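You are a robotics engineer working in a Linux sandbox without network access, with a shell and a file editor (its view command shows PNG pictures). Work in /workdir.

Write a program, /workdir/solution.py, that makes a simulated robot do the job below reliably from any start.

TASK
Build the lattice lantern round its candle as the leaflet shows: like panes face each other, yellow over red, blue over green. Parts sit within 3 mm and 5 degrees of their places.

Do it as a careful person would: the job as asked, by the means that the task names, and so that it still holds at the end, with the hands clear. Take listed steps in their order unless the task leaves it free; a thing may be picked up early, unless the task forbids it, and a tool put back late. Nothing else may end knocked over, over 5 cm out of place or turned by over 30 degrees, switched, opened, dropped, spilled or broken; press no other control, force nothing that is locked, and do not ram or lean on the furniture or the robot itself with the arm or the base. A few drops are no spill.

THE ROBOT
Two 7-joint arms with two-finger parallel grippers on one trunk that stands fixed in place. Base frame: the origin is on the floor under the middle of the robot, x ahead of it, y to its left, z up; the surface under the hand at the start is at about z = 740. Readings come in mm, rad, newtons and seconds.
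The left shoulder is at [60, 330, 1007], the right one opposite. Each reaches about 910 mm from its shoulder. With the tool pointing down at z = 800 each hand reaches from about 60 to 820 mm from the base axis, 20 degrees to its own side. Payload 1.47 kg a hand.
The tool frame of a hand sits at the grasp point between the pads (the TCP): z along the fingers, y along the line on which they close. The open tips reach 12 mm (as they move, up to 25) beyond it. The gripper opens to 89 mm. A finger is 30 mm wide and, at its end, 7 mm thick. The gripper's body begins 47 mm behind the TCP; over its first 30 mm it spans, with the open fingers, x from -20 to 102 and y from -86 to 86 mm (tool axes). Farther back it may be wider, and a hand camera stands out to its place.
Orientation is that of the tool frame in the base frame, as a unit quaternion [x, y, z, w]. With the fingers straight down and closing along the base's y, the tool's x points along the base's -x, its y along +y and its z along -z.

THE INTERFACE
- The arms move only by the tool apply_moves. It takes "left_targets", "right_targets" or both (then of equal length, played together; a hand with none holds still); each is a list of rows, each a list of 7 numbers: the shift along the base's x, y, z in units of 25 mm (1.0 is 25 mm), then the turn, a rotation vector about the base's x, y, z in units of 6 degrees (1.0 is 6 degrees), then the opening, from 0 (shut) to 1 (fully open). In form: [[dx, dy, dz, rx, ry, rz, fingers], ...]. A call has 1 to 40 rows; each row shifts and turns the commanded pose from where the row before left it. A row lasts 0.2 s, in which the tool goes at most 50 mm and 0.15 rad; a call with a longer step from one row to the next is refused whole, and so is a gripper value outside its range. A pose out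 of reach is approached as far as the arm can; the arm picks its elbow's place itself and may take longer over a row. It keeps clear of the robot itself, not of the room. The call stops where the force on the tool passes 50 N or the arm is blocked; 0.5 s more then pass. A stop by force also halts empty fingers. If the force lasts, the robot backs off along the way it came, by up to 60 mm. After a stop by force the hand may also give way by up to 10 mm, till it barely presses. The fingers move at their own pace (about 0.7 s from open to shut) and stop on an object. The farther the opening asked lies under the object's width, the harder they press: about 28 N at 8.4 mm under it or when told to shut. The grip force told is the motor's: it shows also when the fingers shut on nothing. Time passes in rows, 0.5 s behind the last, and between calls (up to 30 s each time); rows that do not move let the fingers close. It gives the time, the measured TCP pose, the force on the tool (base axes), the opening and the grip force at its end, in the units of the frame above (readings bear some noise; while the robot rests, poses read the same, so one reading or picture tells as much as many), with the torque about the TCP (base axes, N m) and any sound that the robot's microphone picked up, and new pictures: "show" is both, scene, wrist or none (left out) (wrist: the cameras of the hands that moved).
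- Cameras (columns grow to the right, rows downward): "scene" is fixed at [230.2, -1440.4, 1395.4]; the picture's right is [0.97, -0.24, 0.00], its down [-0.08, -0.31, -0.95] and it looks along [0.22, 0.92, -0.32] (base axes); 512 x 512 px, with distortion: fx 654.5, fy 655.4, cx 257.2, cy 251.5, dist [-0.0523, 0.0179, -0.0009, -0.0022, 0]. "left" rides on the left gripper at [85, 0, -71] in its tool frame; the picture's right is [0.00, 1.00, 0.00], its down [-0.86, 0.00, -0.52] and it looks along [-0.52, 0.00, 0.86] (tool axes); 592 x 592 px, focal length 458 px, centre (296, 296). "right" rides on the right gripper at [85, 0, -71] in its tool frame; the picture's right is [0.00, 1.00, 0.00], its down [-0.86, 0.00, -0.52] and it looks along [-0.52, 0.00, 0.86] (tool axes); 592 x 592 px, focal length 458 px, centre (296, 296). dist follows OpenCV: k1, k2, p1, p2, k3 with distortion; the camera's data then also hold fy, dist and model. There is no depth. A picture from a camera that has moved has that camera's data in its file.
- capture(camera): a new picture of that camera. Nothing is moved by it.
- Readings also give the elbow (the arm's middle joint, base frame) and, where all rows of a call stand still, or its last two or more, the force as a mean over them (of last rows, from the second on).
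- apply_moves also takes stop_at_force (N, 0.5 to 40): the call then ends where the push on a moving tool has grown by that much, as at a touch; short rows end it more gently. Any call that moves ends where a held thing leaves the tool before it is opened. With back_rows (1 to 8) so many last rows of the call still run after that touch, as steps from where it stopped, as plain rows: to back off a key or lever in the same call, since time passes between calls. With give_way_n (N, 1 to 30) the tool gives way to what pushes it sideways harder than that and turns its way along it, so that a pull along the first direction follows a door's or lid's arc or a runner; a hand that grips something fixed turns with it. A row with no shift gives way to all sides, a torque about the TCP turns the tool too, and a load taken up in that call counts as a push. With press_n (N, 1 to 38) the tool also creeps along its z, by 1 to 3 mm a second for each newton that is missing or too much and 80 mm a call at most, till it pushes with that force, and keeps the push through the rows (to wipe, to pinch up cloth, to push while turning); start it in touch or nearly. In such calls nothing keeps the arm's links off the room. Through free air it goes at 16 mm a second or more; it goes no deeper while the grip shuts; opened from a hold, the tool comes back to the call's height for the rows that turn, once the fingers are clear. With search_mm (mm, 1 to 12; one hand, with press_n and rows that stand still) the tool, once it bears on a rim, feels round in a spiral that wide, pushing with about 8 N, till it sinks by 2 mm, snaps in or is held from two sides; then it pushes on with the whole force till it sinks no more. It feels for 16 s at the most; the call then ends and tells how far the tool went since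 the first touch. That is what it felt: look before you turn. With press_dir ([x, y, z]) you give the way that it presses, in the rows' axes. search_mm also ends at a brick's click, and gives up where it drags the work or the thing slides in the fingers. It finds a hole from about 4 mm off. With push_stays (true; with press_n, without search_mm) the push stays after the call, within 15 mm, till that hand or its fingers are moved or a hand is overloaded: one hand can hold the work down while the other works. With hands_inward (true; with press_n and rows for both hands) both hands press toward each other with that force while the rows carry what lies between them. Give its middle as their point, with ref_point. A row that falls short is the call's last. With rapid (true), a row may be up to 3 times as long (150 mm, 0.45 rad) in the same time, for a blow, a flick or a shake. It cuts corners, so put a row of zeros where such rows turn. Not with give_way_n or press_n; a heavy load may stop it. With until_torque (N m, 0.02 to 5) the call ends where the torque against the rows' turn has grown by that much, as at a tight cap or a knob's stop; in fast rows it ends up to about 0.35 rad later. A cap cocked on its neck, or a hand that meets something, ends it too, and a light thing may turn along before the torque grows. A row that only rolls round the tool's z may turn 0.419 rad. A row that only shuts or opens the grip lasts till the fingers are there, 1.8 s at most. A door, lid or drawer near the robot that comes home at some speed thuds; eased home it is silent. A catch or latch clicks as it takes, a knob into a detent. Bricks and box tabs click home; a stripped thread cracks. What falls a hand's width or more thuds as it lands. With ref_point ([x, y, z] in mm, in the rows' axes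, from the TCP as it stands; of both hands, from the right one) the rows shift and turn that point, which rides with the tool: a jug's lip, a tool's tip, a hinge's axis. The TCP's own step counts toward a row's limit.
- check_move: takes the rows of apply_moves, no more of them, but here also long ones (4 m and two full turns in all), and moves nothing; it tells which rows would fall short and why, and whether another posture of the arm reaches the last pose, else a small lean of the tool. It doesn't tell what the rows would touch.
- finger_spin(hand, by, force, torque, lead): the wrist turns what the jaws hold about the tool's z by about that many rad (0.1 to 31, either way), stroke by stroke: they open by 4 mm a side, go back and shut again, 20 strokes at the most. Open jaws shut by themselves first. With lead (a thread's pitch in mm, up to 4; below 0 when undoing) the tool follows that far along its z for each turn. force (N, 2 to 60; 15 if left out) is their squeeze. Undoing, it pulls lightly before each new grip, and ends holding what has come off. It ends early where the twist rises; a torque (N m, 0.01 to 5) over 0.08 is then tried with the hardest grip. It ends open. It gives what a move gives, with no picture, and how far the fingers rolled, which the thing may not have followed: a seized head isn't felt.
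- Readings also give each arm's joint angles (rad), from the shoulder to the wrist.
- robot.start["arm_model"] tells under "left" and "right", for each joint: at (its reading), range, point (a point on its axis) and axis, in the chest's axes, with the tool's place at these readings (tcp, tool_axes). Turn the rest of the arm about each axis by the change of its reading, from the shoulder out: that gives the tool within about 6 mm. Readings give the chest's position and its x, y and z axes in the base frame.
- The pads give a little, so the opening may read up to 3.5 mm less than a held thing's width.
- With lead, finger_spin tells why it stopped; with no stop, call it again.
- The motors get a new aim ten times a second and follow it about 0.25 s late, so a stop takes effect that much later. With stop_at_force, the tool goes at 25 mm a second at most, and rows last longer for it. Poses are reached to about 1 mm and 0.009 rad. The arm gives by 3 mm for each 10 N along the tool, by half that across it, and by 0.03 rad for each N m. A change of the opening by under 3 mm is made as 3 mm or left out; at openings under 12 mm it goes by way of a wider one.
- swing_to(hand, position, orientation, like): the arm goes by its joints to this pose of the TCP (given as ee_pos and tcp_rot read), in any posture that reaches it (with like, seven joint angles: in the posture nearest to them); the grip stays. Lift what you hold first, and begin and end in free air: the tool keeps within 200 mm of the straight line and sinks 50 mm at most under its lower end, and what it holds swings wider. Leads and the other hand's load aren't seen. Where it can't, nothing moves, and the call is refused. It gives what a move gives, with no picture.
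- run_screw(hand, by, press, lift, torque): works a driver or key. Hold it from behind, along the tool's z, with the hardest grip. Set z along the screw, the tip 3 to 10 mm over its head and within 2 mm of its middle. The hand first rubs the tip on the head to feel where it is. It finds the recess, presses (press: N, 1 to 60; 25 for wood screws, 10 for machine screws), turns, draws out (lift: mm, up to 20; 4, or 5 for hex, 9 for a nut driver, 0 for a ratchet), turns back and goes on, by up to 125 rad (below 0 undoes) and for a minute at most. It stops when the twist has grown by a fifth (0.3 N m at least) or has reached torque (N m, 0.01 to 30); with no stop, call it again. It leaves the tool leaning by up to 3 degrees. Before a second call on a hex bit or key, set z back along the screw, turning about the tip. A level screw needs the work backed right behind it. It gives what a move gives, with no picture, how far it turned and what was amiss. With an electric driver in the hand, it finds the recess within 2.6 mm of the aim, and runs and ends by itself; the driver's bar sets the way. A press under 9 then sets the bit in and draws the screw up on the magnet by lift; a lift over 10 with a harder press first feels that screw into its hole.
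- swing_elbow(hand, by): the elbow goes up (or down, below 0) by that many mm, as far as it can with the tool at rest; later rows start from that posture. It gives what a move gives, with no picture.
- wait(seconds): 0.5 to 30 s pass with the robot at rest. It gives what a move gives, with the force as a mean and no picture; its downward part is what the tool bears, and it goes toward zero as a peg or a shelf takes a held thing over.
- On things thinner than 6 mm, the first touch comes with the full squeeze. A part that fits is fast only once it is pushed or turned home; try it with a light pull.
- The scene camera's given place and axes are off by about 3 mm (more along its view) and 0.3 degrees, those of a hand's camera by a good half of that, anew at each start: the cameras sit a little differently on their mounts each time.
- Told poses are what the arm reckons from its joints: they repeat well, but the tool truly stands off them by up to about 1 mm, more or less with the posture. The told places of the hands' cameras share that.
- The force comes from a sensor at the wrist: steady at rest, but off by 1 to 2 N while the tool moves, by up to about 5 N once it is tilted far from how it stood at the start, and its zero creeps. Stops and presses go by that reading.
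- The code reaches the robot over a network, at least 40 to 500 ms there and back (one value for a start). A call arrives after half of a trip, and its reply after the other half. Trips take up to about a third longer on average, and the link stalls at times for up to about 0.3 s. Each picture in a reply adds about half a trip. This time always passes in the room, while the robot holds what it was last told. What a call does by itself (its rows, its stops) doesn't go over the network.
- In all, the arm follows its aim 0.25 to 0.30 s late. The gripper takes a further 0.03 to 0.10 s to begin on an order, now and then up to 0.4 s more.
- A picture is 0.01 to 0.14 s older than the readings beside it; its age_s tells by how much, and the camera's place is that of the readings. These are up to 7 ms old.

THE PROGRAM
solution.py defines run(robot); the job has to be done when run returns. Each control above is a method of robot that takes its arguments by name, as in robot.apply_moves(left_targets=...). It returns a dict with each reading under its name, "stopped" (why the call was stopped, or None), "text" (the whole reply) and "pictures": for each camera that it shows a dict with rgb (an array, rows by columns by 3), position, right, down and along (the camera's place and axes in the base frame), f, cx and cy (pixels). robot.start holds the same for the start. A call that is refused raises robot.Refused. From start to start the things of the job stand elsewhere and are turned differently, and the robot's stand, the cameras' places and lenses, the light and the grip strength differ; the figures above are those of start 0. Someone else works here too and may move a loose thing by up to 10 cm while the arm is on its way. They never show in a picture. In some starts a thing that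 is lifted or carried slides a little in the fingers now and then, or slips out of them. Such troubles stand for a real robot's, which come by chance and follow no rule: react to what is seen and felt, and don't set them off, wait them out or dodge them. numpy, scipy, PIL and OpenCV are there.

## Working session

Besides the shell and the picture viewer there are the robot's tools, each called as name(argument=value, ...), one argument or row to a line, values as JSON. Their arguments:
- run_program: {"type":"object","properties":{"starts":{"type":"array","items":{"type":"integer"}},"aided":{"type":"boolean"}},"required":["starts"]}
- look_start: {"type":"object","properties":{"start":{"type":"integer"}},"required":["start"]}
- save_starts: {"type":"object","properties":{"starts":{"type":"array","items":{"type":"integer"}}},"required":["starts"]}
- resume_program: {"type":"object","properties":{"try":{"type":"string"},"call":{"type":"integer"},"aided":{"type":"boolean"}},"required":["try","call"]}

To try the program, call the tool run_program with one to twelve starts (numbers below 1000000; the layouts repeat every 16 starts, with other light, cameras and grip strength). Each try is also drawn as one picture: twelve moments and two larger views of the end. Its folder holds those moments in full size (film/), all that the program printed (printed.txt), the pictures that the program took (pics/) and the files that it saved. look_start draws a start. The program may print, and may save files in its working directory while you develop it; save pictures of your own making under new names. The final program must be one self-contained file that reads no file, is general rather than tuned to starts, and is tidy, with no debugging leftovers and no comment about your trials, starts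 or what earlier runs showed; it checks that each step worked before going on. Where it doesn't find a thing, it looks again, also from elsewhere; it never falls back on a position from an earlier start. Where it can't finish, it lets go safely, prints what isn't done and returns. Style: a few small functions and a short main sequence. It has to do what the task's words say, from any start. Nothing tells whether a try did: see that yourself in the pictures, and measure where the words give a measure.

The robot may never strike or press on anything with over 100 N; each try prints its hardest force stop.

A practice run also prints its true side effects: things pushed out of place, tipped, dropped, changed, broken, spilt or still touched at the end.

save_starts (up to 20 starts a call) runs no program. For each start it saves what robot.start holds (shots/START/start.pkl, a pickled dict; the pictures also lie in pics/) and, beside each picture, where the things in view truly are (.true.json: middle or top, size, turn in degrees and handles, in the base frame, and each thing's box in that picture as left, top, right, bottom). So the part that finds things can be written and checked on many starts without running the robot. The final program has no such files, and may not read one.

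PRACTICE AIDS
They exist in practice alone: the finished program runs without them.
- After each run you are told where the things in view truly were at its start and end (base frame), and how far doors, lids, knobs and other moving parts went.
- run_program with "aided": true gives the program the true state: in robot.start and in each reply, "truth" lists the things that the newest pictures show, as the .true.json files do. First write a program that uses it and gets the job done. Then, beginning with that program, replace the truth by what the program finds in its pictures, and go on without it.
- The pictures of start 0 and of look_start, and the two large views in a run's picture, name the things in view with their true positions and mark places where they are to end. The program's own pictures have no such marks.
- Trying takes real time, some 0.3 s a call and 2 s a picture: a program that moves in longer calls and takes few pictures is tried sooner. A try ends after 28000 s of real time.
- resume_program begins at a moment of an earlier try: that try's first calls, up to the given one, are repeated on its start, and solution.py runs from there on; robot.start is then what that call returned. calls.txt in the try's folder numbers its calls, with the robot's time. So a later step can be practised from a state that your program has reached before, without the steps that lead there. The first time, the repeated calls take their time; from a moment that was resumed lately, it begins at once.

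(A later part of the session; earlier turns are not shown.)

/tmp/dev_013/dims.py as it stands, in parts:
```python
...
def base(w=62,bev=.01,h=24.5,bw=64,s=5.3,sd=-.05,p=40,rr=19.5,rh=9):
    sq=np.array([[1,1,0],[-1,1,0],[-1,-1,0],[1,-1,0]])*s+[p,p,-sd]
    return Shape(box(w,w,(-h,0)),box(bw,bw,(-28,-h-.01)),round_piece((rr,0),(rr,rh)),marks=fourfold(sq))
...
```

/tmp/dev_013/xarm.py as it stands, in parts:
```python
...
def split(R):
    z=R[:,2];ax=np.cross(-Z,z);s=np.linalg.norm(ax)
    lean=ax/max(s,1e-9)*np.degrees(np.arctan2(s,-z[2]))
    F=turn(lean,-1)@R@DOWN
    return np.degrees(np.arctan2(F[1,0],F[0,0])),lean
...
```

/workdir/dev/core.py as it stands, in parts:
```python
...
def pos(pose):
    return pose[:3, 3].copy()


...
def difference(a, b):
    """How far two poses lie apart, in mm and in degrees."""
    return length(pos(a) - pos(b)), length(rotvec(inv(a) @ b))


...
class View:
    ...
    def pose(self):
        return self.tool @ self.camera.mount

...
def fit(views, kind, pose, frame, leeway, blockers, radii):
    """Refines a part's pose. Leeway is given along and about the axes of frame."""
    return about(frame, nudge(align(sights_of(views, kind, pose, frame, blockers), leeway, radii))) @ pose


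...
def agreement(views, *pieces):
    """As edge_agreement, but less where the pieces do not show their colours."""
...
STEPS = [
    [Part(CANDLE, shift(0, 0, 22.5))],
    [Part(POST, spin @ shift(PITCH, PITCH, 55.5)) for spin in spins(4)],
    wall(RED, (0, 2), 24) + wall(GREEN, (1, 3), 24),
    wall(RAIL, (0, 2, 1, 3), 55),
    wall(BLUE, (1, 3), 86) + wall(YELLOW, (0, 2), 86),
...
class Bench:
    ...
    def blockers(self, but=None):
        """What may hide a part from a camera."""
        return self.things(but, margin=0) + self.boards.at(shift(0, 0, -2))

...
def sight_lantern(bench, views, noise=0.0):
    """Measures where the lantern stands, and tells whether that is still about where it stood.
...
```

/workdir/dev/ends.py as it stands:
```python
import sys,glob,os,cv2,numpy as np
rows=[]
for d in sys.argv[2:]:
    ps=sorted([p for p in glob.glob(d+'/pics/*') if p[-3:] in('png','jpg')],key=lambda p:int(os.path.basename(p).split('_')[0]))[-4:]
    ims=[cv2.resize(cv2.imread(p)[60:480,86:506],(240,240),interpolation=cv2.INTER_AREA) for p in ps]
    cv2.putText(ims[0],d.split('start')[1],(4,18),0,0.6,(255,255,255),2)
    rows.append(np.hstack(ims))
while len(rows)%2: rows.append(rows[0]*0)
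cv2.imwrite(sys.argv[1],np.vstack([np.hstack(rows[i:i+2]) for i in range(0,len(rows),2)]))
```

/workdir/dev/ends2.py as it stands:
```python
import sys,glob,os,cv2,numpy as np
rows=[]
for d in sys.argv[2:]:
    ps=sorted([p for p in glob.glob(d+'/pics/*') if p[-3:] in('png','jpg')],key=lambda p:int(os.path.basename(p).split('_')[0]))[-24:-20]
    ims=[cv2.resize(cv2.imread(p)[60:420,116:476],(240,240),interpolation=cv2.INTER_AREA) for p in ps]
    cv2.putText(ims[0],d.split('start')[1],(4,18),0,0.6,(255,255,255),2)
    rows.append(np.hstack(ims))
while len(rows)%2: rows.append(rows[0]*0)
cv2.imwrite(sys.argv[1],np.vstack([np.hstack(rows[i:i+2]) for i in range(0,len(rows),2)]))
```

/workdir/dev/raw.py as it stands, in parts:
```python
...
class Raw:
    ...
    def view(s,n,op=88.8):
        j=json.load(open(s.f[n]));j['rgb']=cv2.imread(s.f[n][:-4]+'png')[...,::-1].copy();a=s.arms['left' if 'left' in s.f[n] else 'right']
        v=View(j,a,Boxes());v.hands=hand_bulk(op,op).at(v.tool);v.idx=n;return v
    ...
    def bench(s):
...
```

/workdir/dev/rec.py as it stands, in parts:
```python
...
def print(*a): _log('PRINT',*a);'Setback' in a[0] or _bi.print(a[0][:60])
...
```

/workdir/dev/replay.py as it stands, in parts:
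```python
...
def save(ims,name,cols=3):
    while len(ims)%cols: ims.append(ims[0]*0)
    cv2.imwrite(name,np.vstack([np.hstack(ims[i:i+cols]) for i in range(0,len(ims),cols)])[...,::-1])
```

```bash
cd /workdir; python3 dev/ends.py dev/ends033.png runs/033_*; python3 dev/ends2.py dev/ends033b.png runs/033_*; md5sum solution.py runs/033_start318/solution.py runs/032_start304/solution.py
```

```text
a286f8dee98657d39af451e3ab13938d  solution.py
a286f8dee98657d39af451e3ab13938d  runs/033_start318/solution.py
a286f8dee98657d39af451e3ab13938d  runs/032_start304/solution.py
```

View /workdir/dev/ends033.png

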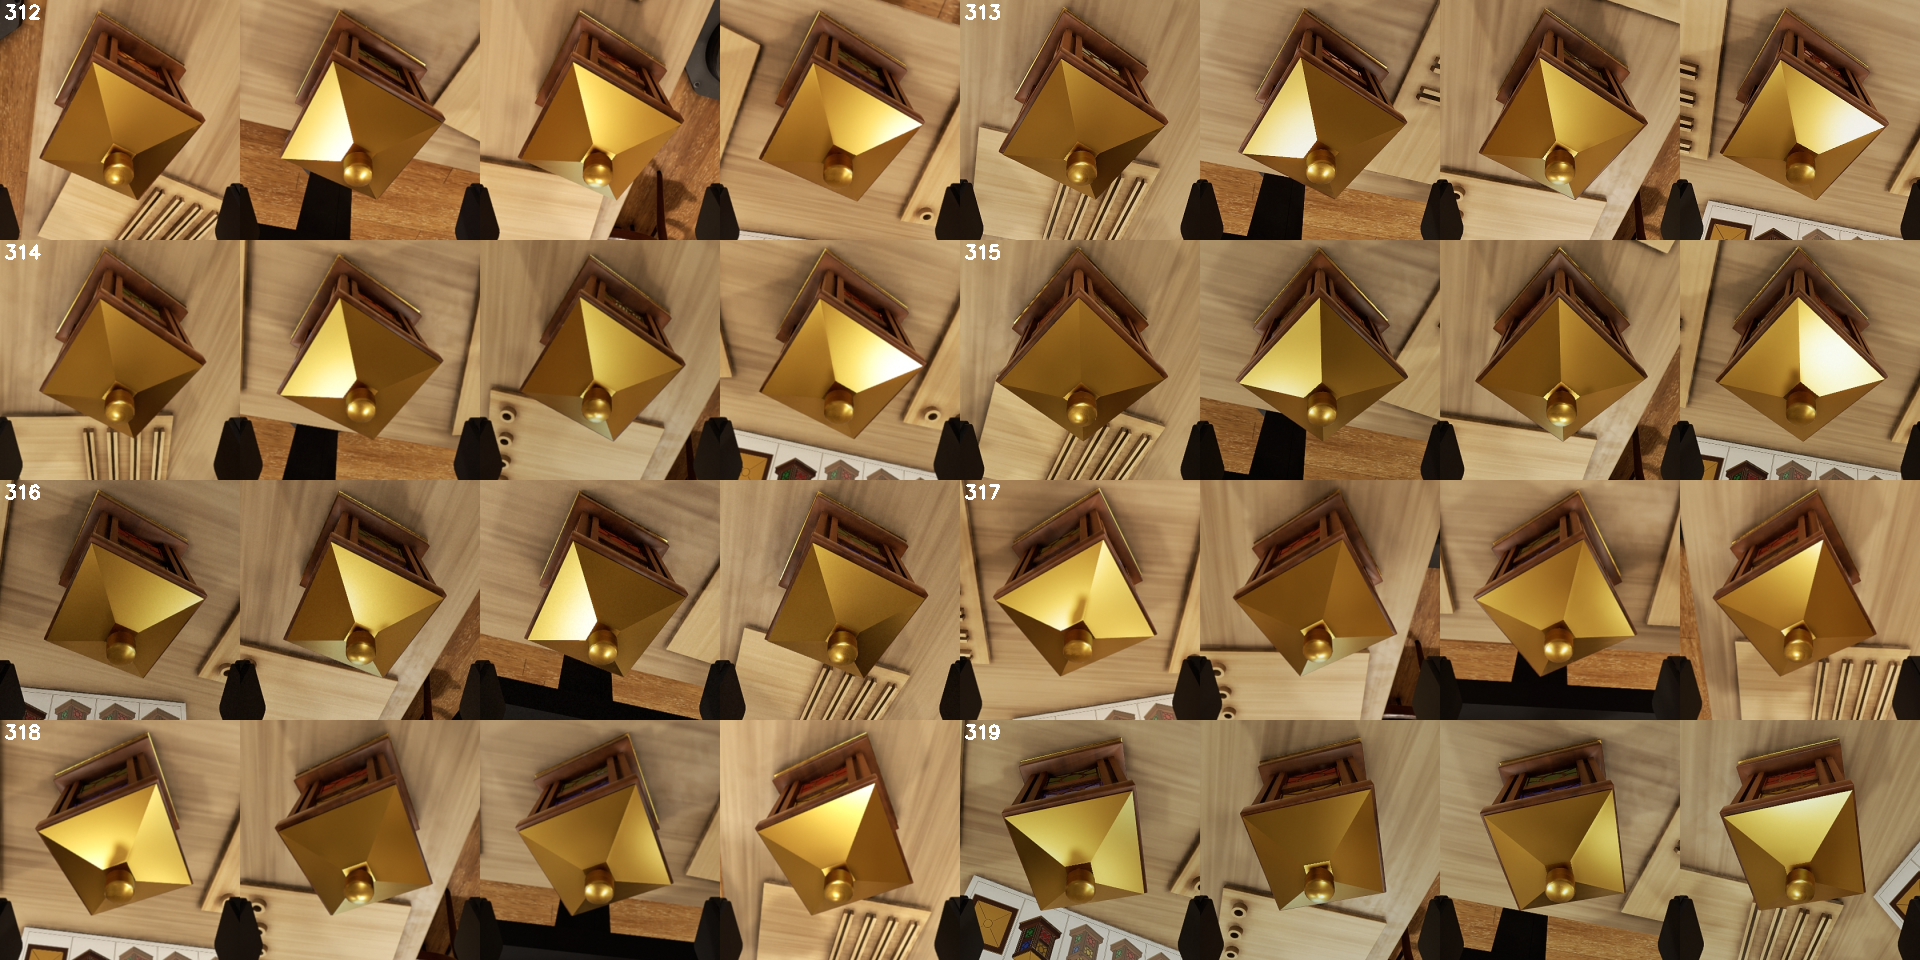

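View /workdir/dev/ends033b.png

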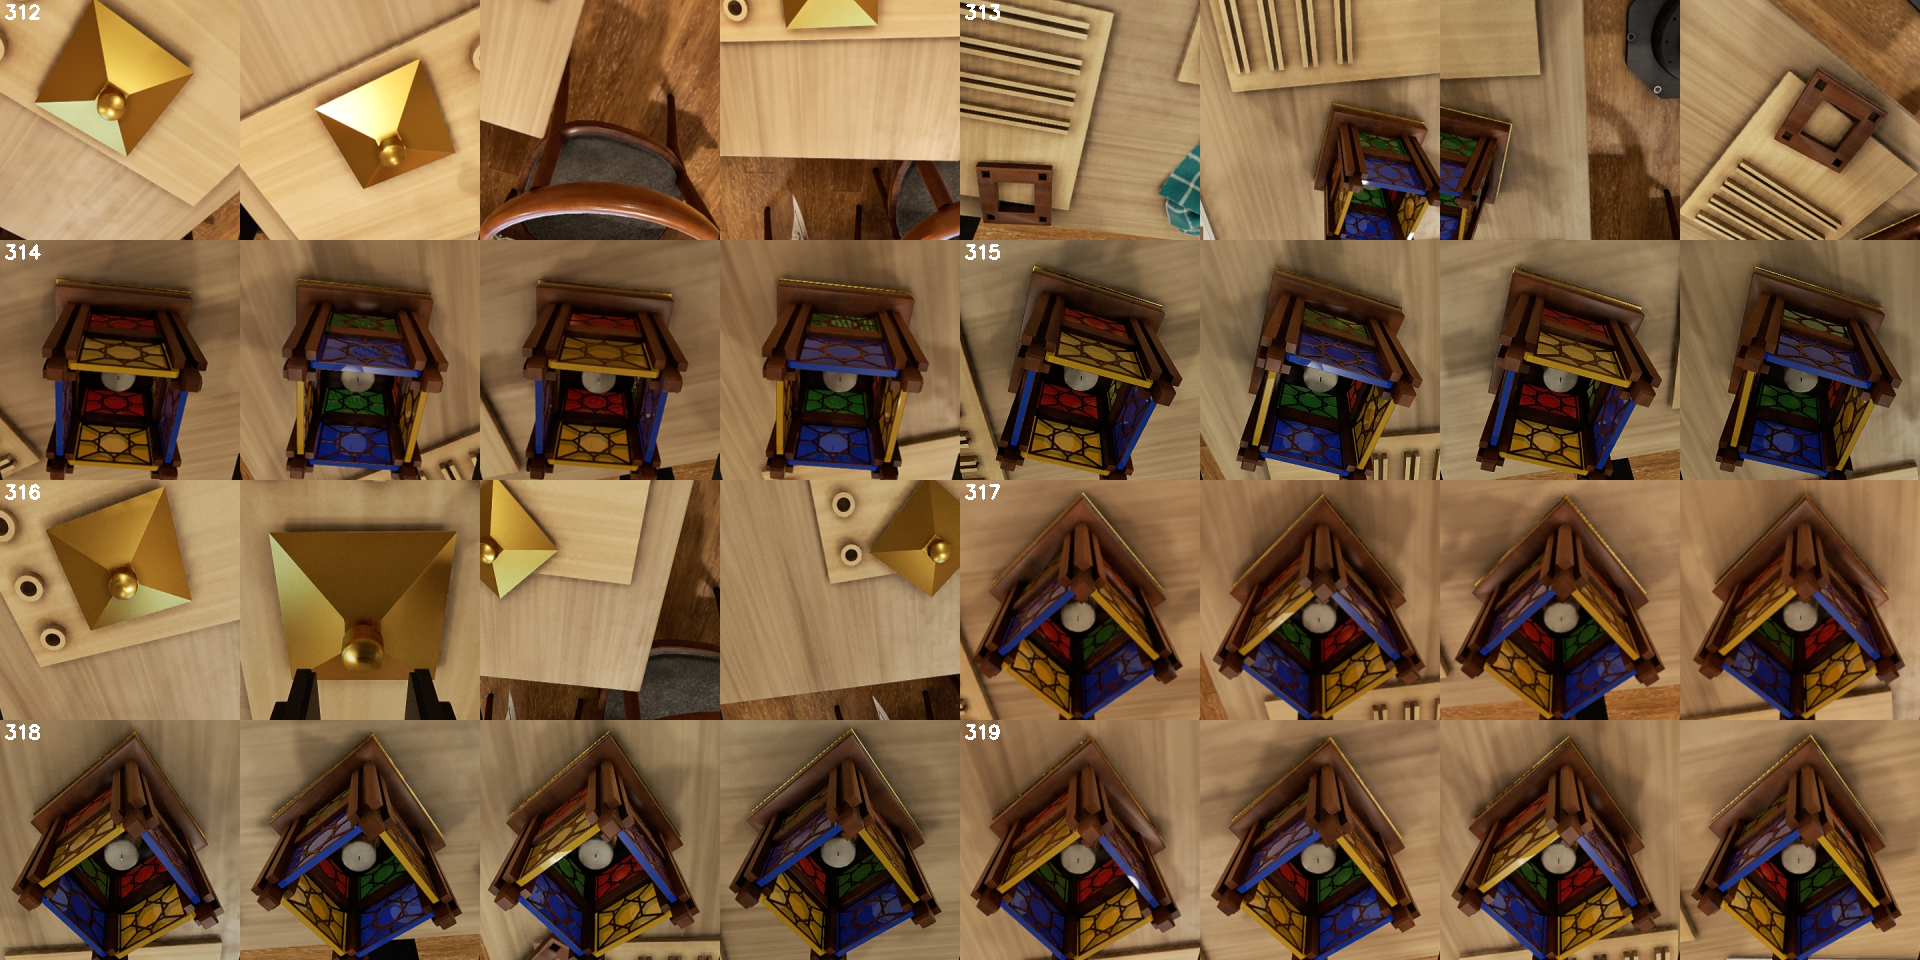

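```bash
cd /workdir && cat > dev/ends3.py <<'E'
import sys,glob,os,cv2,numpy as np
rows=[]
for d in ['runs/033_start312','runs/033_start313','runs/033_start316','runs/032_start307']:
    ps=sorted([p for p in glob.glob(d+'/pics/*') if p[-3:] in('png','jpg')],key=lambda p:int(os.path.basename(p).split('_')[0]))[-50:-22]
    ims=[cv2.imread(p)[60:420,116:476] for p in ps]
    blue=[((i[...,0].astype(int)-i[...,2])>25).sum() for i in ims]
    k=max(range(len(ims)-3),key=lambda k:min(blue[k:k+4]))
    ims=[cv2.resize(i,(240,240),interpolation=cv2.INTER_AREA) for i in ims[k:k+4]]
    cv2.putText(ims[0],d.split('start')[1],(4,18),0,0.6,(255,255,255),2);rows.append(np.hstack(ims))
top=np.vstack([np.hstack(rows[i:i+2]) for i in (0,2)])
f=cv2.resize(cv2.imread('runs/033_start318/film.png')[600:],(1920,600),interpolation=cv2.INTER_CUBIC)
cv2.imwrite('dev/ends033c.png',np.vstack([top,f]))
E
python3 dev/ends3.py; sed -n 1,50p dev/raw.py
```

```text
from replay import *
import json
class Raw:
    "views of a run without recorder (told mounts)"
    def __init__(s,d):
        s.d=d=glob.glob('/workdir/runs/'+d)[0]
        s.f={int(os.path.basename(p).split('_')[0]):p for p in glob.glob(d+'/pics/*.json') if not os.path.basename(p).startswith('000')}
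        s.ns=sorted(s.f)
        rb=types.SimpleNamespace(start=pickle.load(open('/workdir/shots/0/start.pkl','rb')))
        s.arms={k:Arm(rb,k) for k in('left','right')}
        for k,a in s.arms.items(): a.table_tint=table_tint([s.view(n) for n in s.ns[:12] if k in s.f[n]])
    def view(s,n,op=88.8):
        j=json.load(open(s.f[n]));j['rgb']=cv2.imread(s.f[n][:-4]+'png')[...,::-1].copy();a=s.arms['left' if 'left' in s.f[n] else 'right']
        v=View(j,a,Boxes());v.hands=hand_bulk(op,op).at(v.tool);v.idx=n;return v
    def surveys(s,after=0):
        vs=[s.view(n) for n in s.ns if n>after];out=[];cur=[]
        for v in vs:
            cur=cur+[v] if abs(v.tool[2,3]-1050)<4 else []
            if len(cur)==12: out.append(cur);cur=[]
        return out
    def bench(s):
        "calibrated bench from the run's first pictures"
        f=s.d+'/cal.pkl';b=Bench.__new__(Bench);b.arms=list(s.arms.values());b.leaflet,b.board_poses=Boxes(),{};b.loose,b.seated,b.failed_grips=[],[],[];b.table=b.base=None
        for a in b.arms: a.pose=a.down_at(a.shoulder+[300,70*a.sign,70],250)
        if not os.path.exists(f):
            it=iter(s.ns);b.survey=lambda scatter=0:[s.view(next(it)) for _ in range(12)];b.look_round=lambda a,p,rolls,**k:[s.view(next(it)) for _ in rolls]
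            take_stock(b);pickle.dump(({a.side:(a.told_mount,a.mount,a.table_tint,a.offset) for a in b.arms},b.base.pose,b.table,b.bare,(b.leaflet.middles,b.leaflet.axes,b.leaflet.halves),{k.name:v for k,v in b.board_poses.items()}),open(f,'wb'))
        s.cams,base,b.table,b.bare,lf,bp=pickle.load(open(f,'rb'))
        for a in b.arms: a.told_mount,a.mount,a.table_tint,a.offset=s.cams[a.side]
        b.base=Part(BASE,base);b.leaflet=Boxes(*lf);b.board_poses={KINDS[k]:v for k,v in bp.items()};b.loose=[];b.likely=ramp(b.table,-50,40)
        return b
    def fake_rec(s,b):
        enc=lambda p:('P',p.kind.name,p.pose)
        st=dict(base=enc(b.base),loose=[],seated=[enc(p) for p in b.seated],leaflet=('B',b.leaflet.middles,b.leaflet.axes,b.leaflet.halves),board_poses={k.name:v for k,v in b.board_poses.items()})
        pickle.dump(dict(views=[],calls=[('x',0,[],st,None)],cams=s.cams),open(s.d+'/rec.pkl','wb'))
```

View /workdir/dev/ends033c.png

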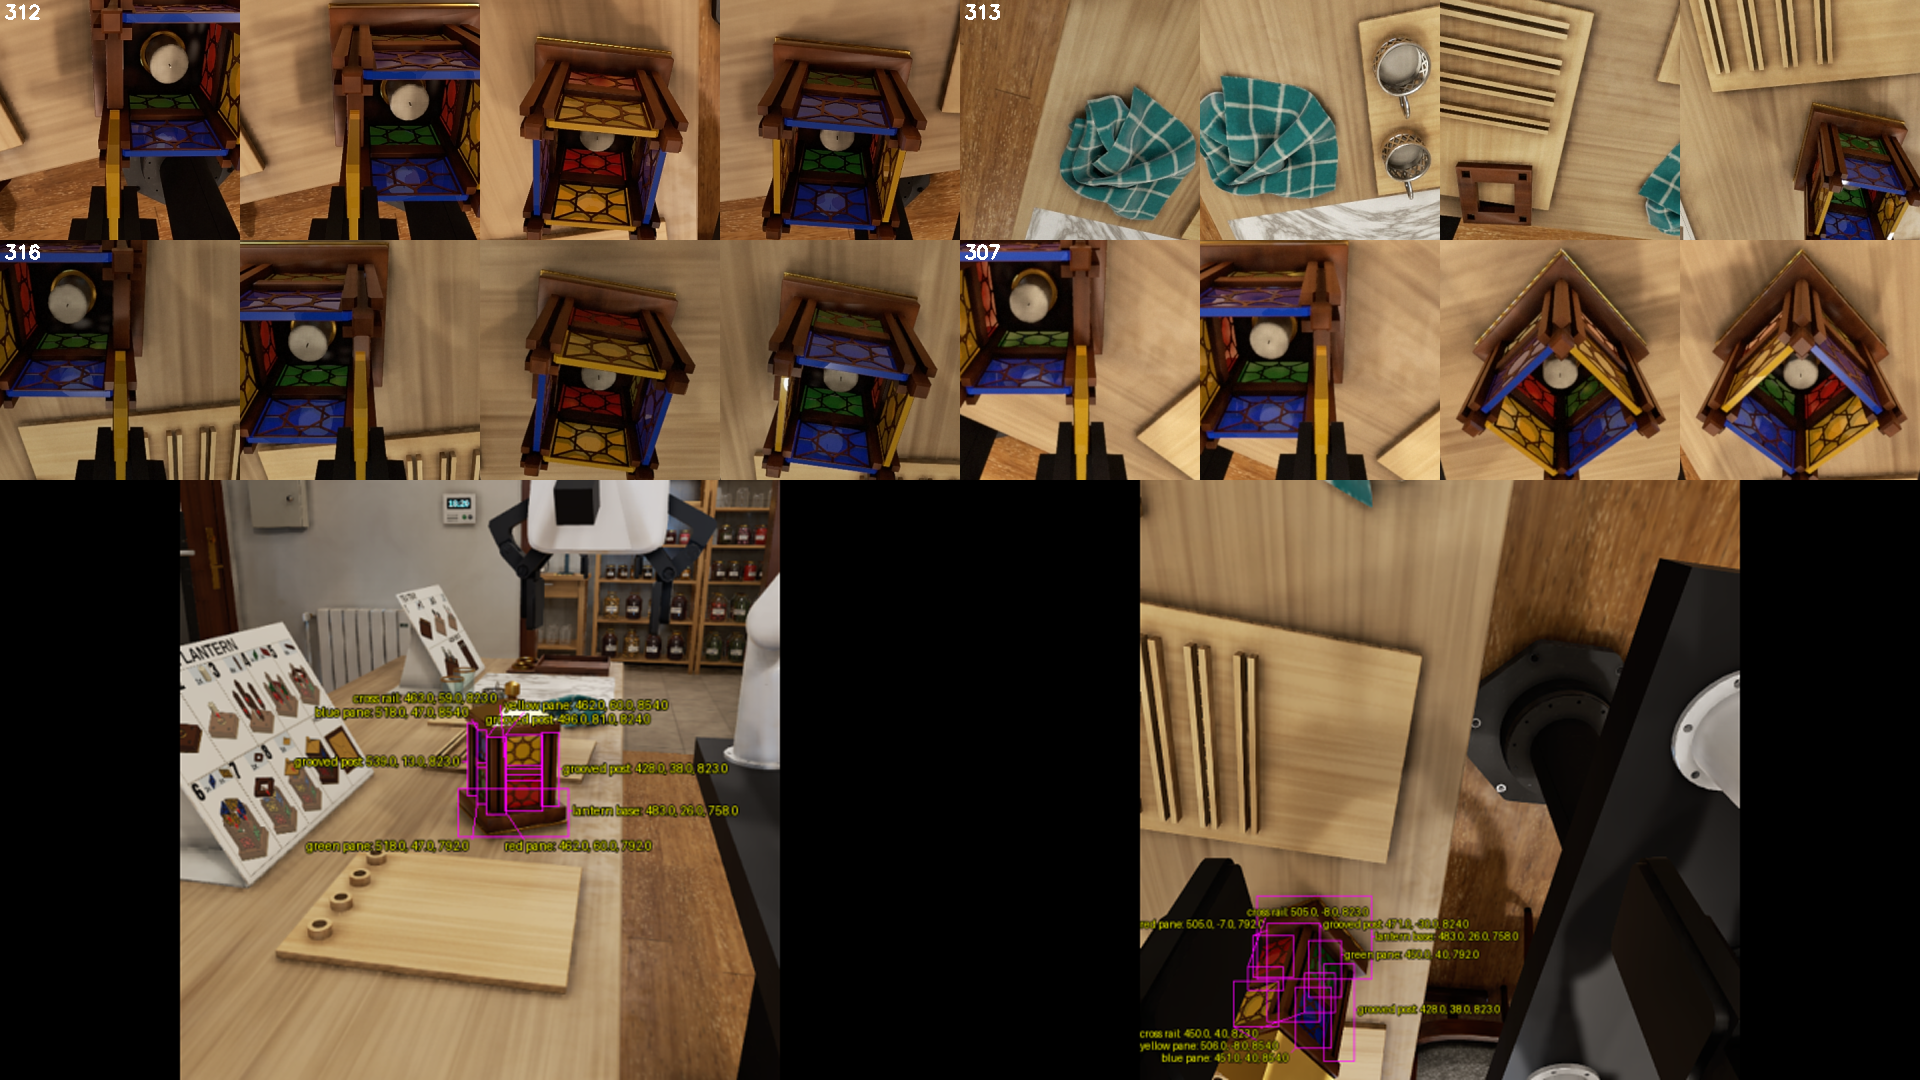

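```bash
cd /workdir/dev && cat > t42.py <<'E'
from raw import *
r=Raw('033_start318');b=r.bench();b.seated=[p for s in STEPS for p in s]
for pl,ns in ((b.seated[-1],r.ns[-4:]),(b.seated[-2],r.ns[-14:-10])):
    vs=[r.view(n) for n in ns];sight_lantern(b,vs);g=b.base.pose@pl.pose;bl=b.blockers(but=pl)
    p=fit(vs,pl.kind,g,g,[2,2,2,1,1,1],bl,(7,5,3,2));print('318',pl.kind.name,np.round(difference(p,g),1),round(agreement(vs,(pl.kind,p,bl)),2));b.seated.remove(pl)
r=Raw('033_start313')
for n in r.ns[20:28]+r.ns[38:48]: print(n,r.f[n].split('_')[-1],pos(r.view(n).tool))
ims=[cv2.resize(r.view(n).rgb,(330,330),interpolation=cv2.INTER_AREA) for n in r.ns[23:27]+r.ns[-41:-37]]
save(ims,'o42.png',4)
E
python3 t42.py; sed -n 74,92p ../runs/033_start313/calls.txt | tr '\n' ';'
```

```text
318 roof [0.7 0.2] 0.63
318 top frame [0.8 0.3] 0.7
80 left.json [696.3  47.  949.1]
83 left.json [696.9  47.8 949. ]
87 left.json [696.8  46.7 948.8]
93 left.json [711.7  40.8 826. ]
109 left.json [666.8  23.  949.2]
112 left.json [666.5  22.9 949.5]
116 left.json [666.1  22.7 948.8]
121 left.json [ 427.8  487.  1050.7]
158 right.json [ 423.7 -334.5 1049.8]
163 left.json [666.9  29.4 949.3]
166 left.json [666.4  29.6 949.5]
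170 left.json [667.   29.4 948.8]
175 left.json [675.4  25.3 823.9]
190 left.json [598.5   1.5 948.9]
194 left.json [598.9   1.6 949.1]
197 left.json [598.7   1.7 949.6]
200 left.json [494.6 154.2 949.5]
203 left.json [495.  153.7 949.3]
74 136.8 s swing_to;75 139.2 s apply_moves;76 140.0 s apply_moves;77 140.1 s capture;78 141.1 s apply_moves;79 142.6 s apply_moves;80 143.8 s apply_moves;81 145.4 s apply_moves;82 148.6 s apply_moves;83 149.4 s apply_moves;84 151.3 s apply_moves;85 152.5 s apply_moves;86 154.3 s apply_moves;87 156.2 s apply_moves;88 157.4 s apply_moves;89 160.3 s swing_to;90 161.1 s apply_moves;91 161.2 s capture;92 164.4 s swing_to;
```

View /workdir/dev/o42.png

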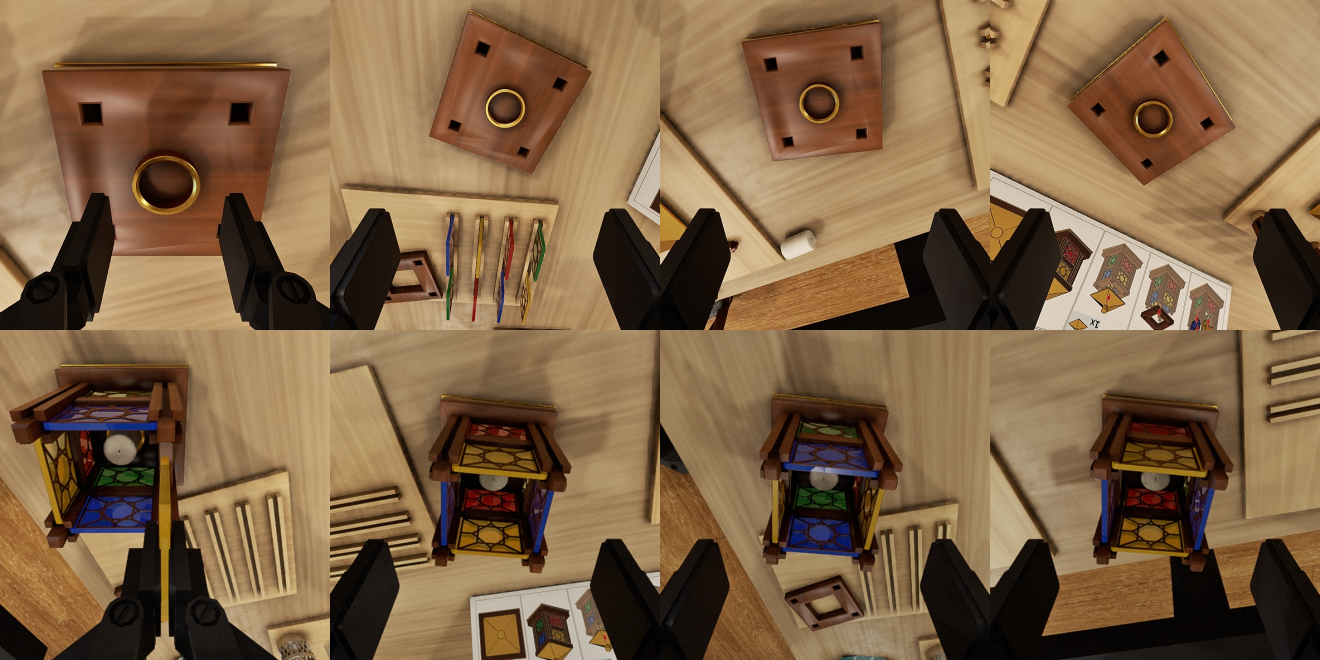

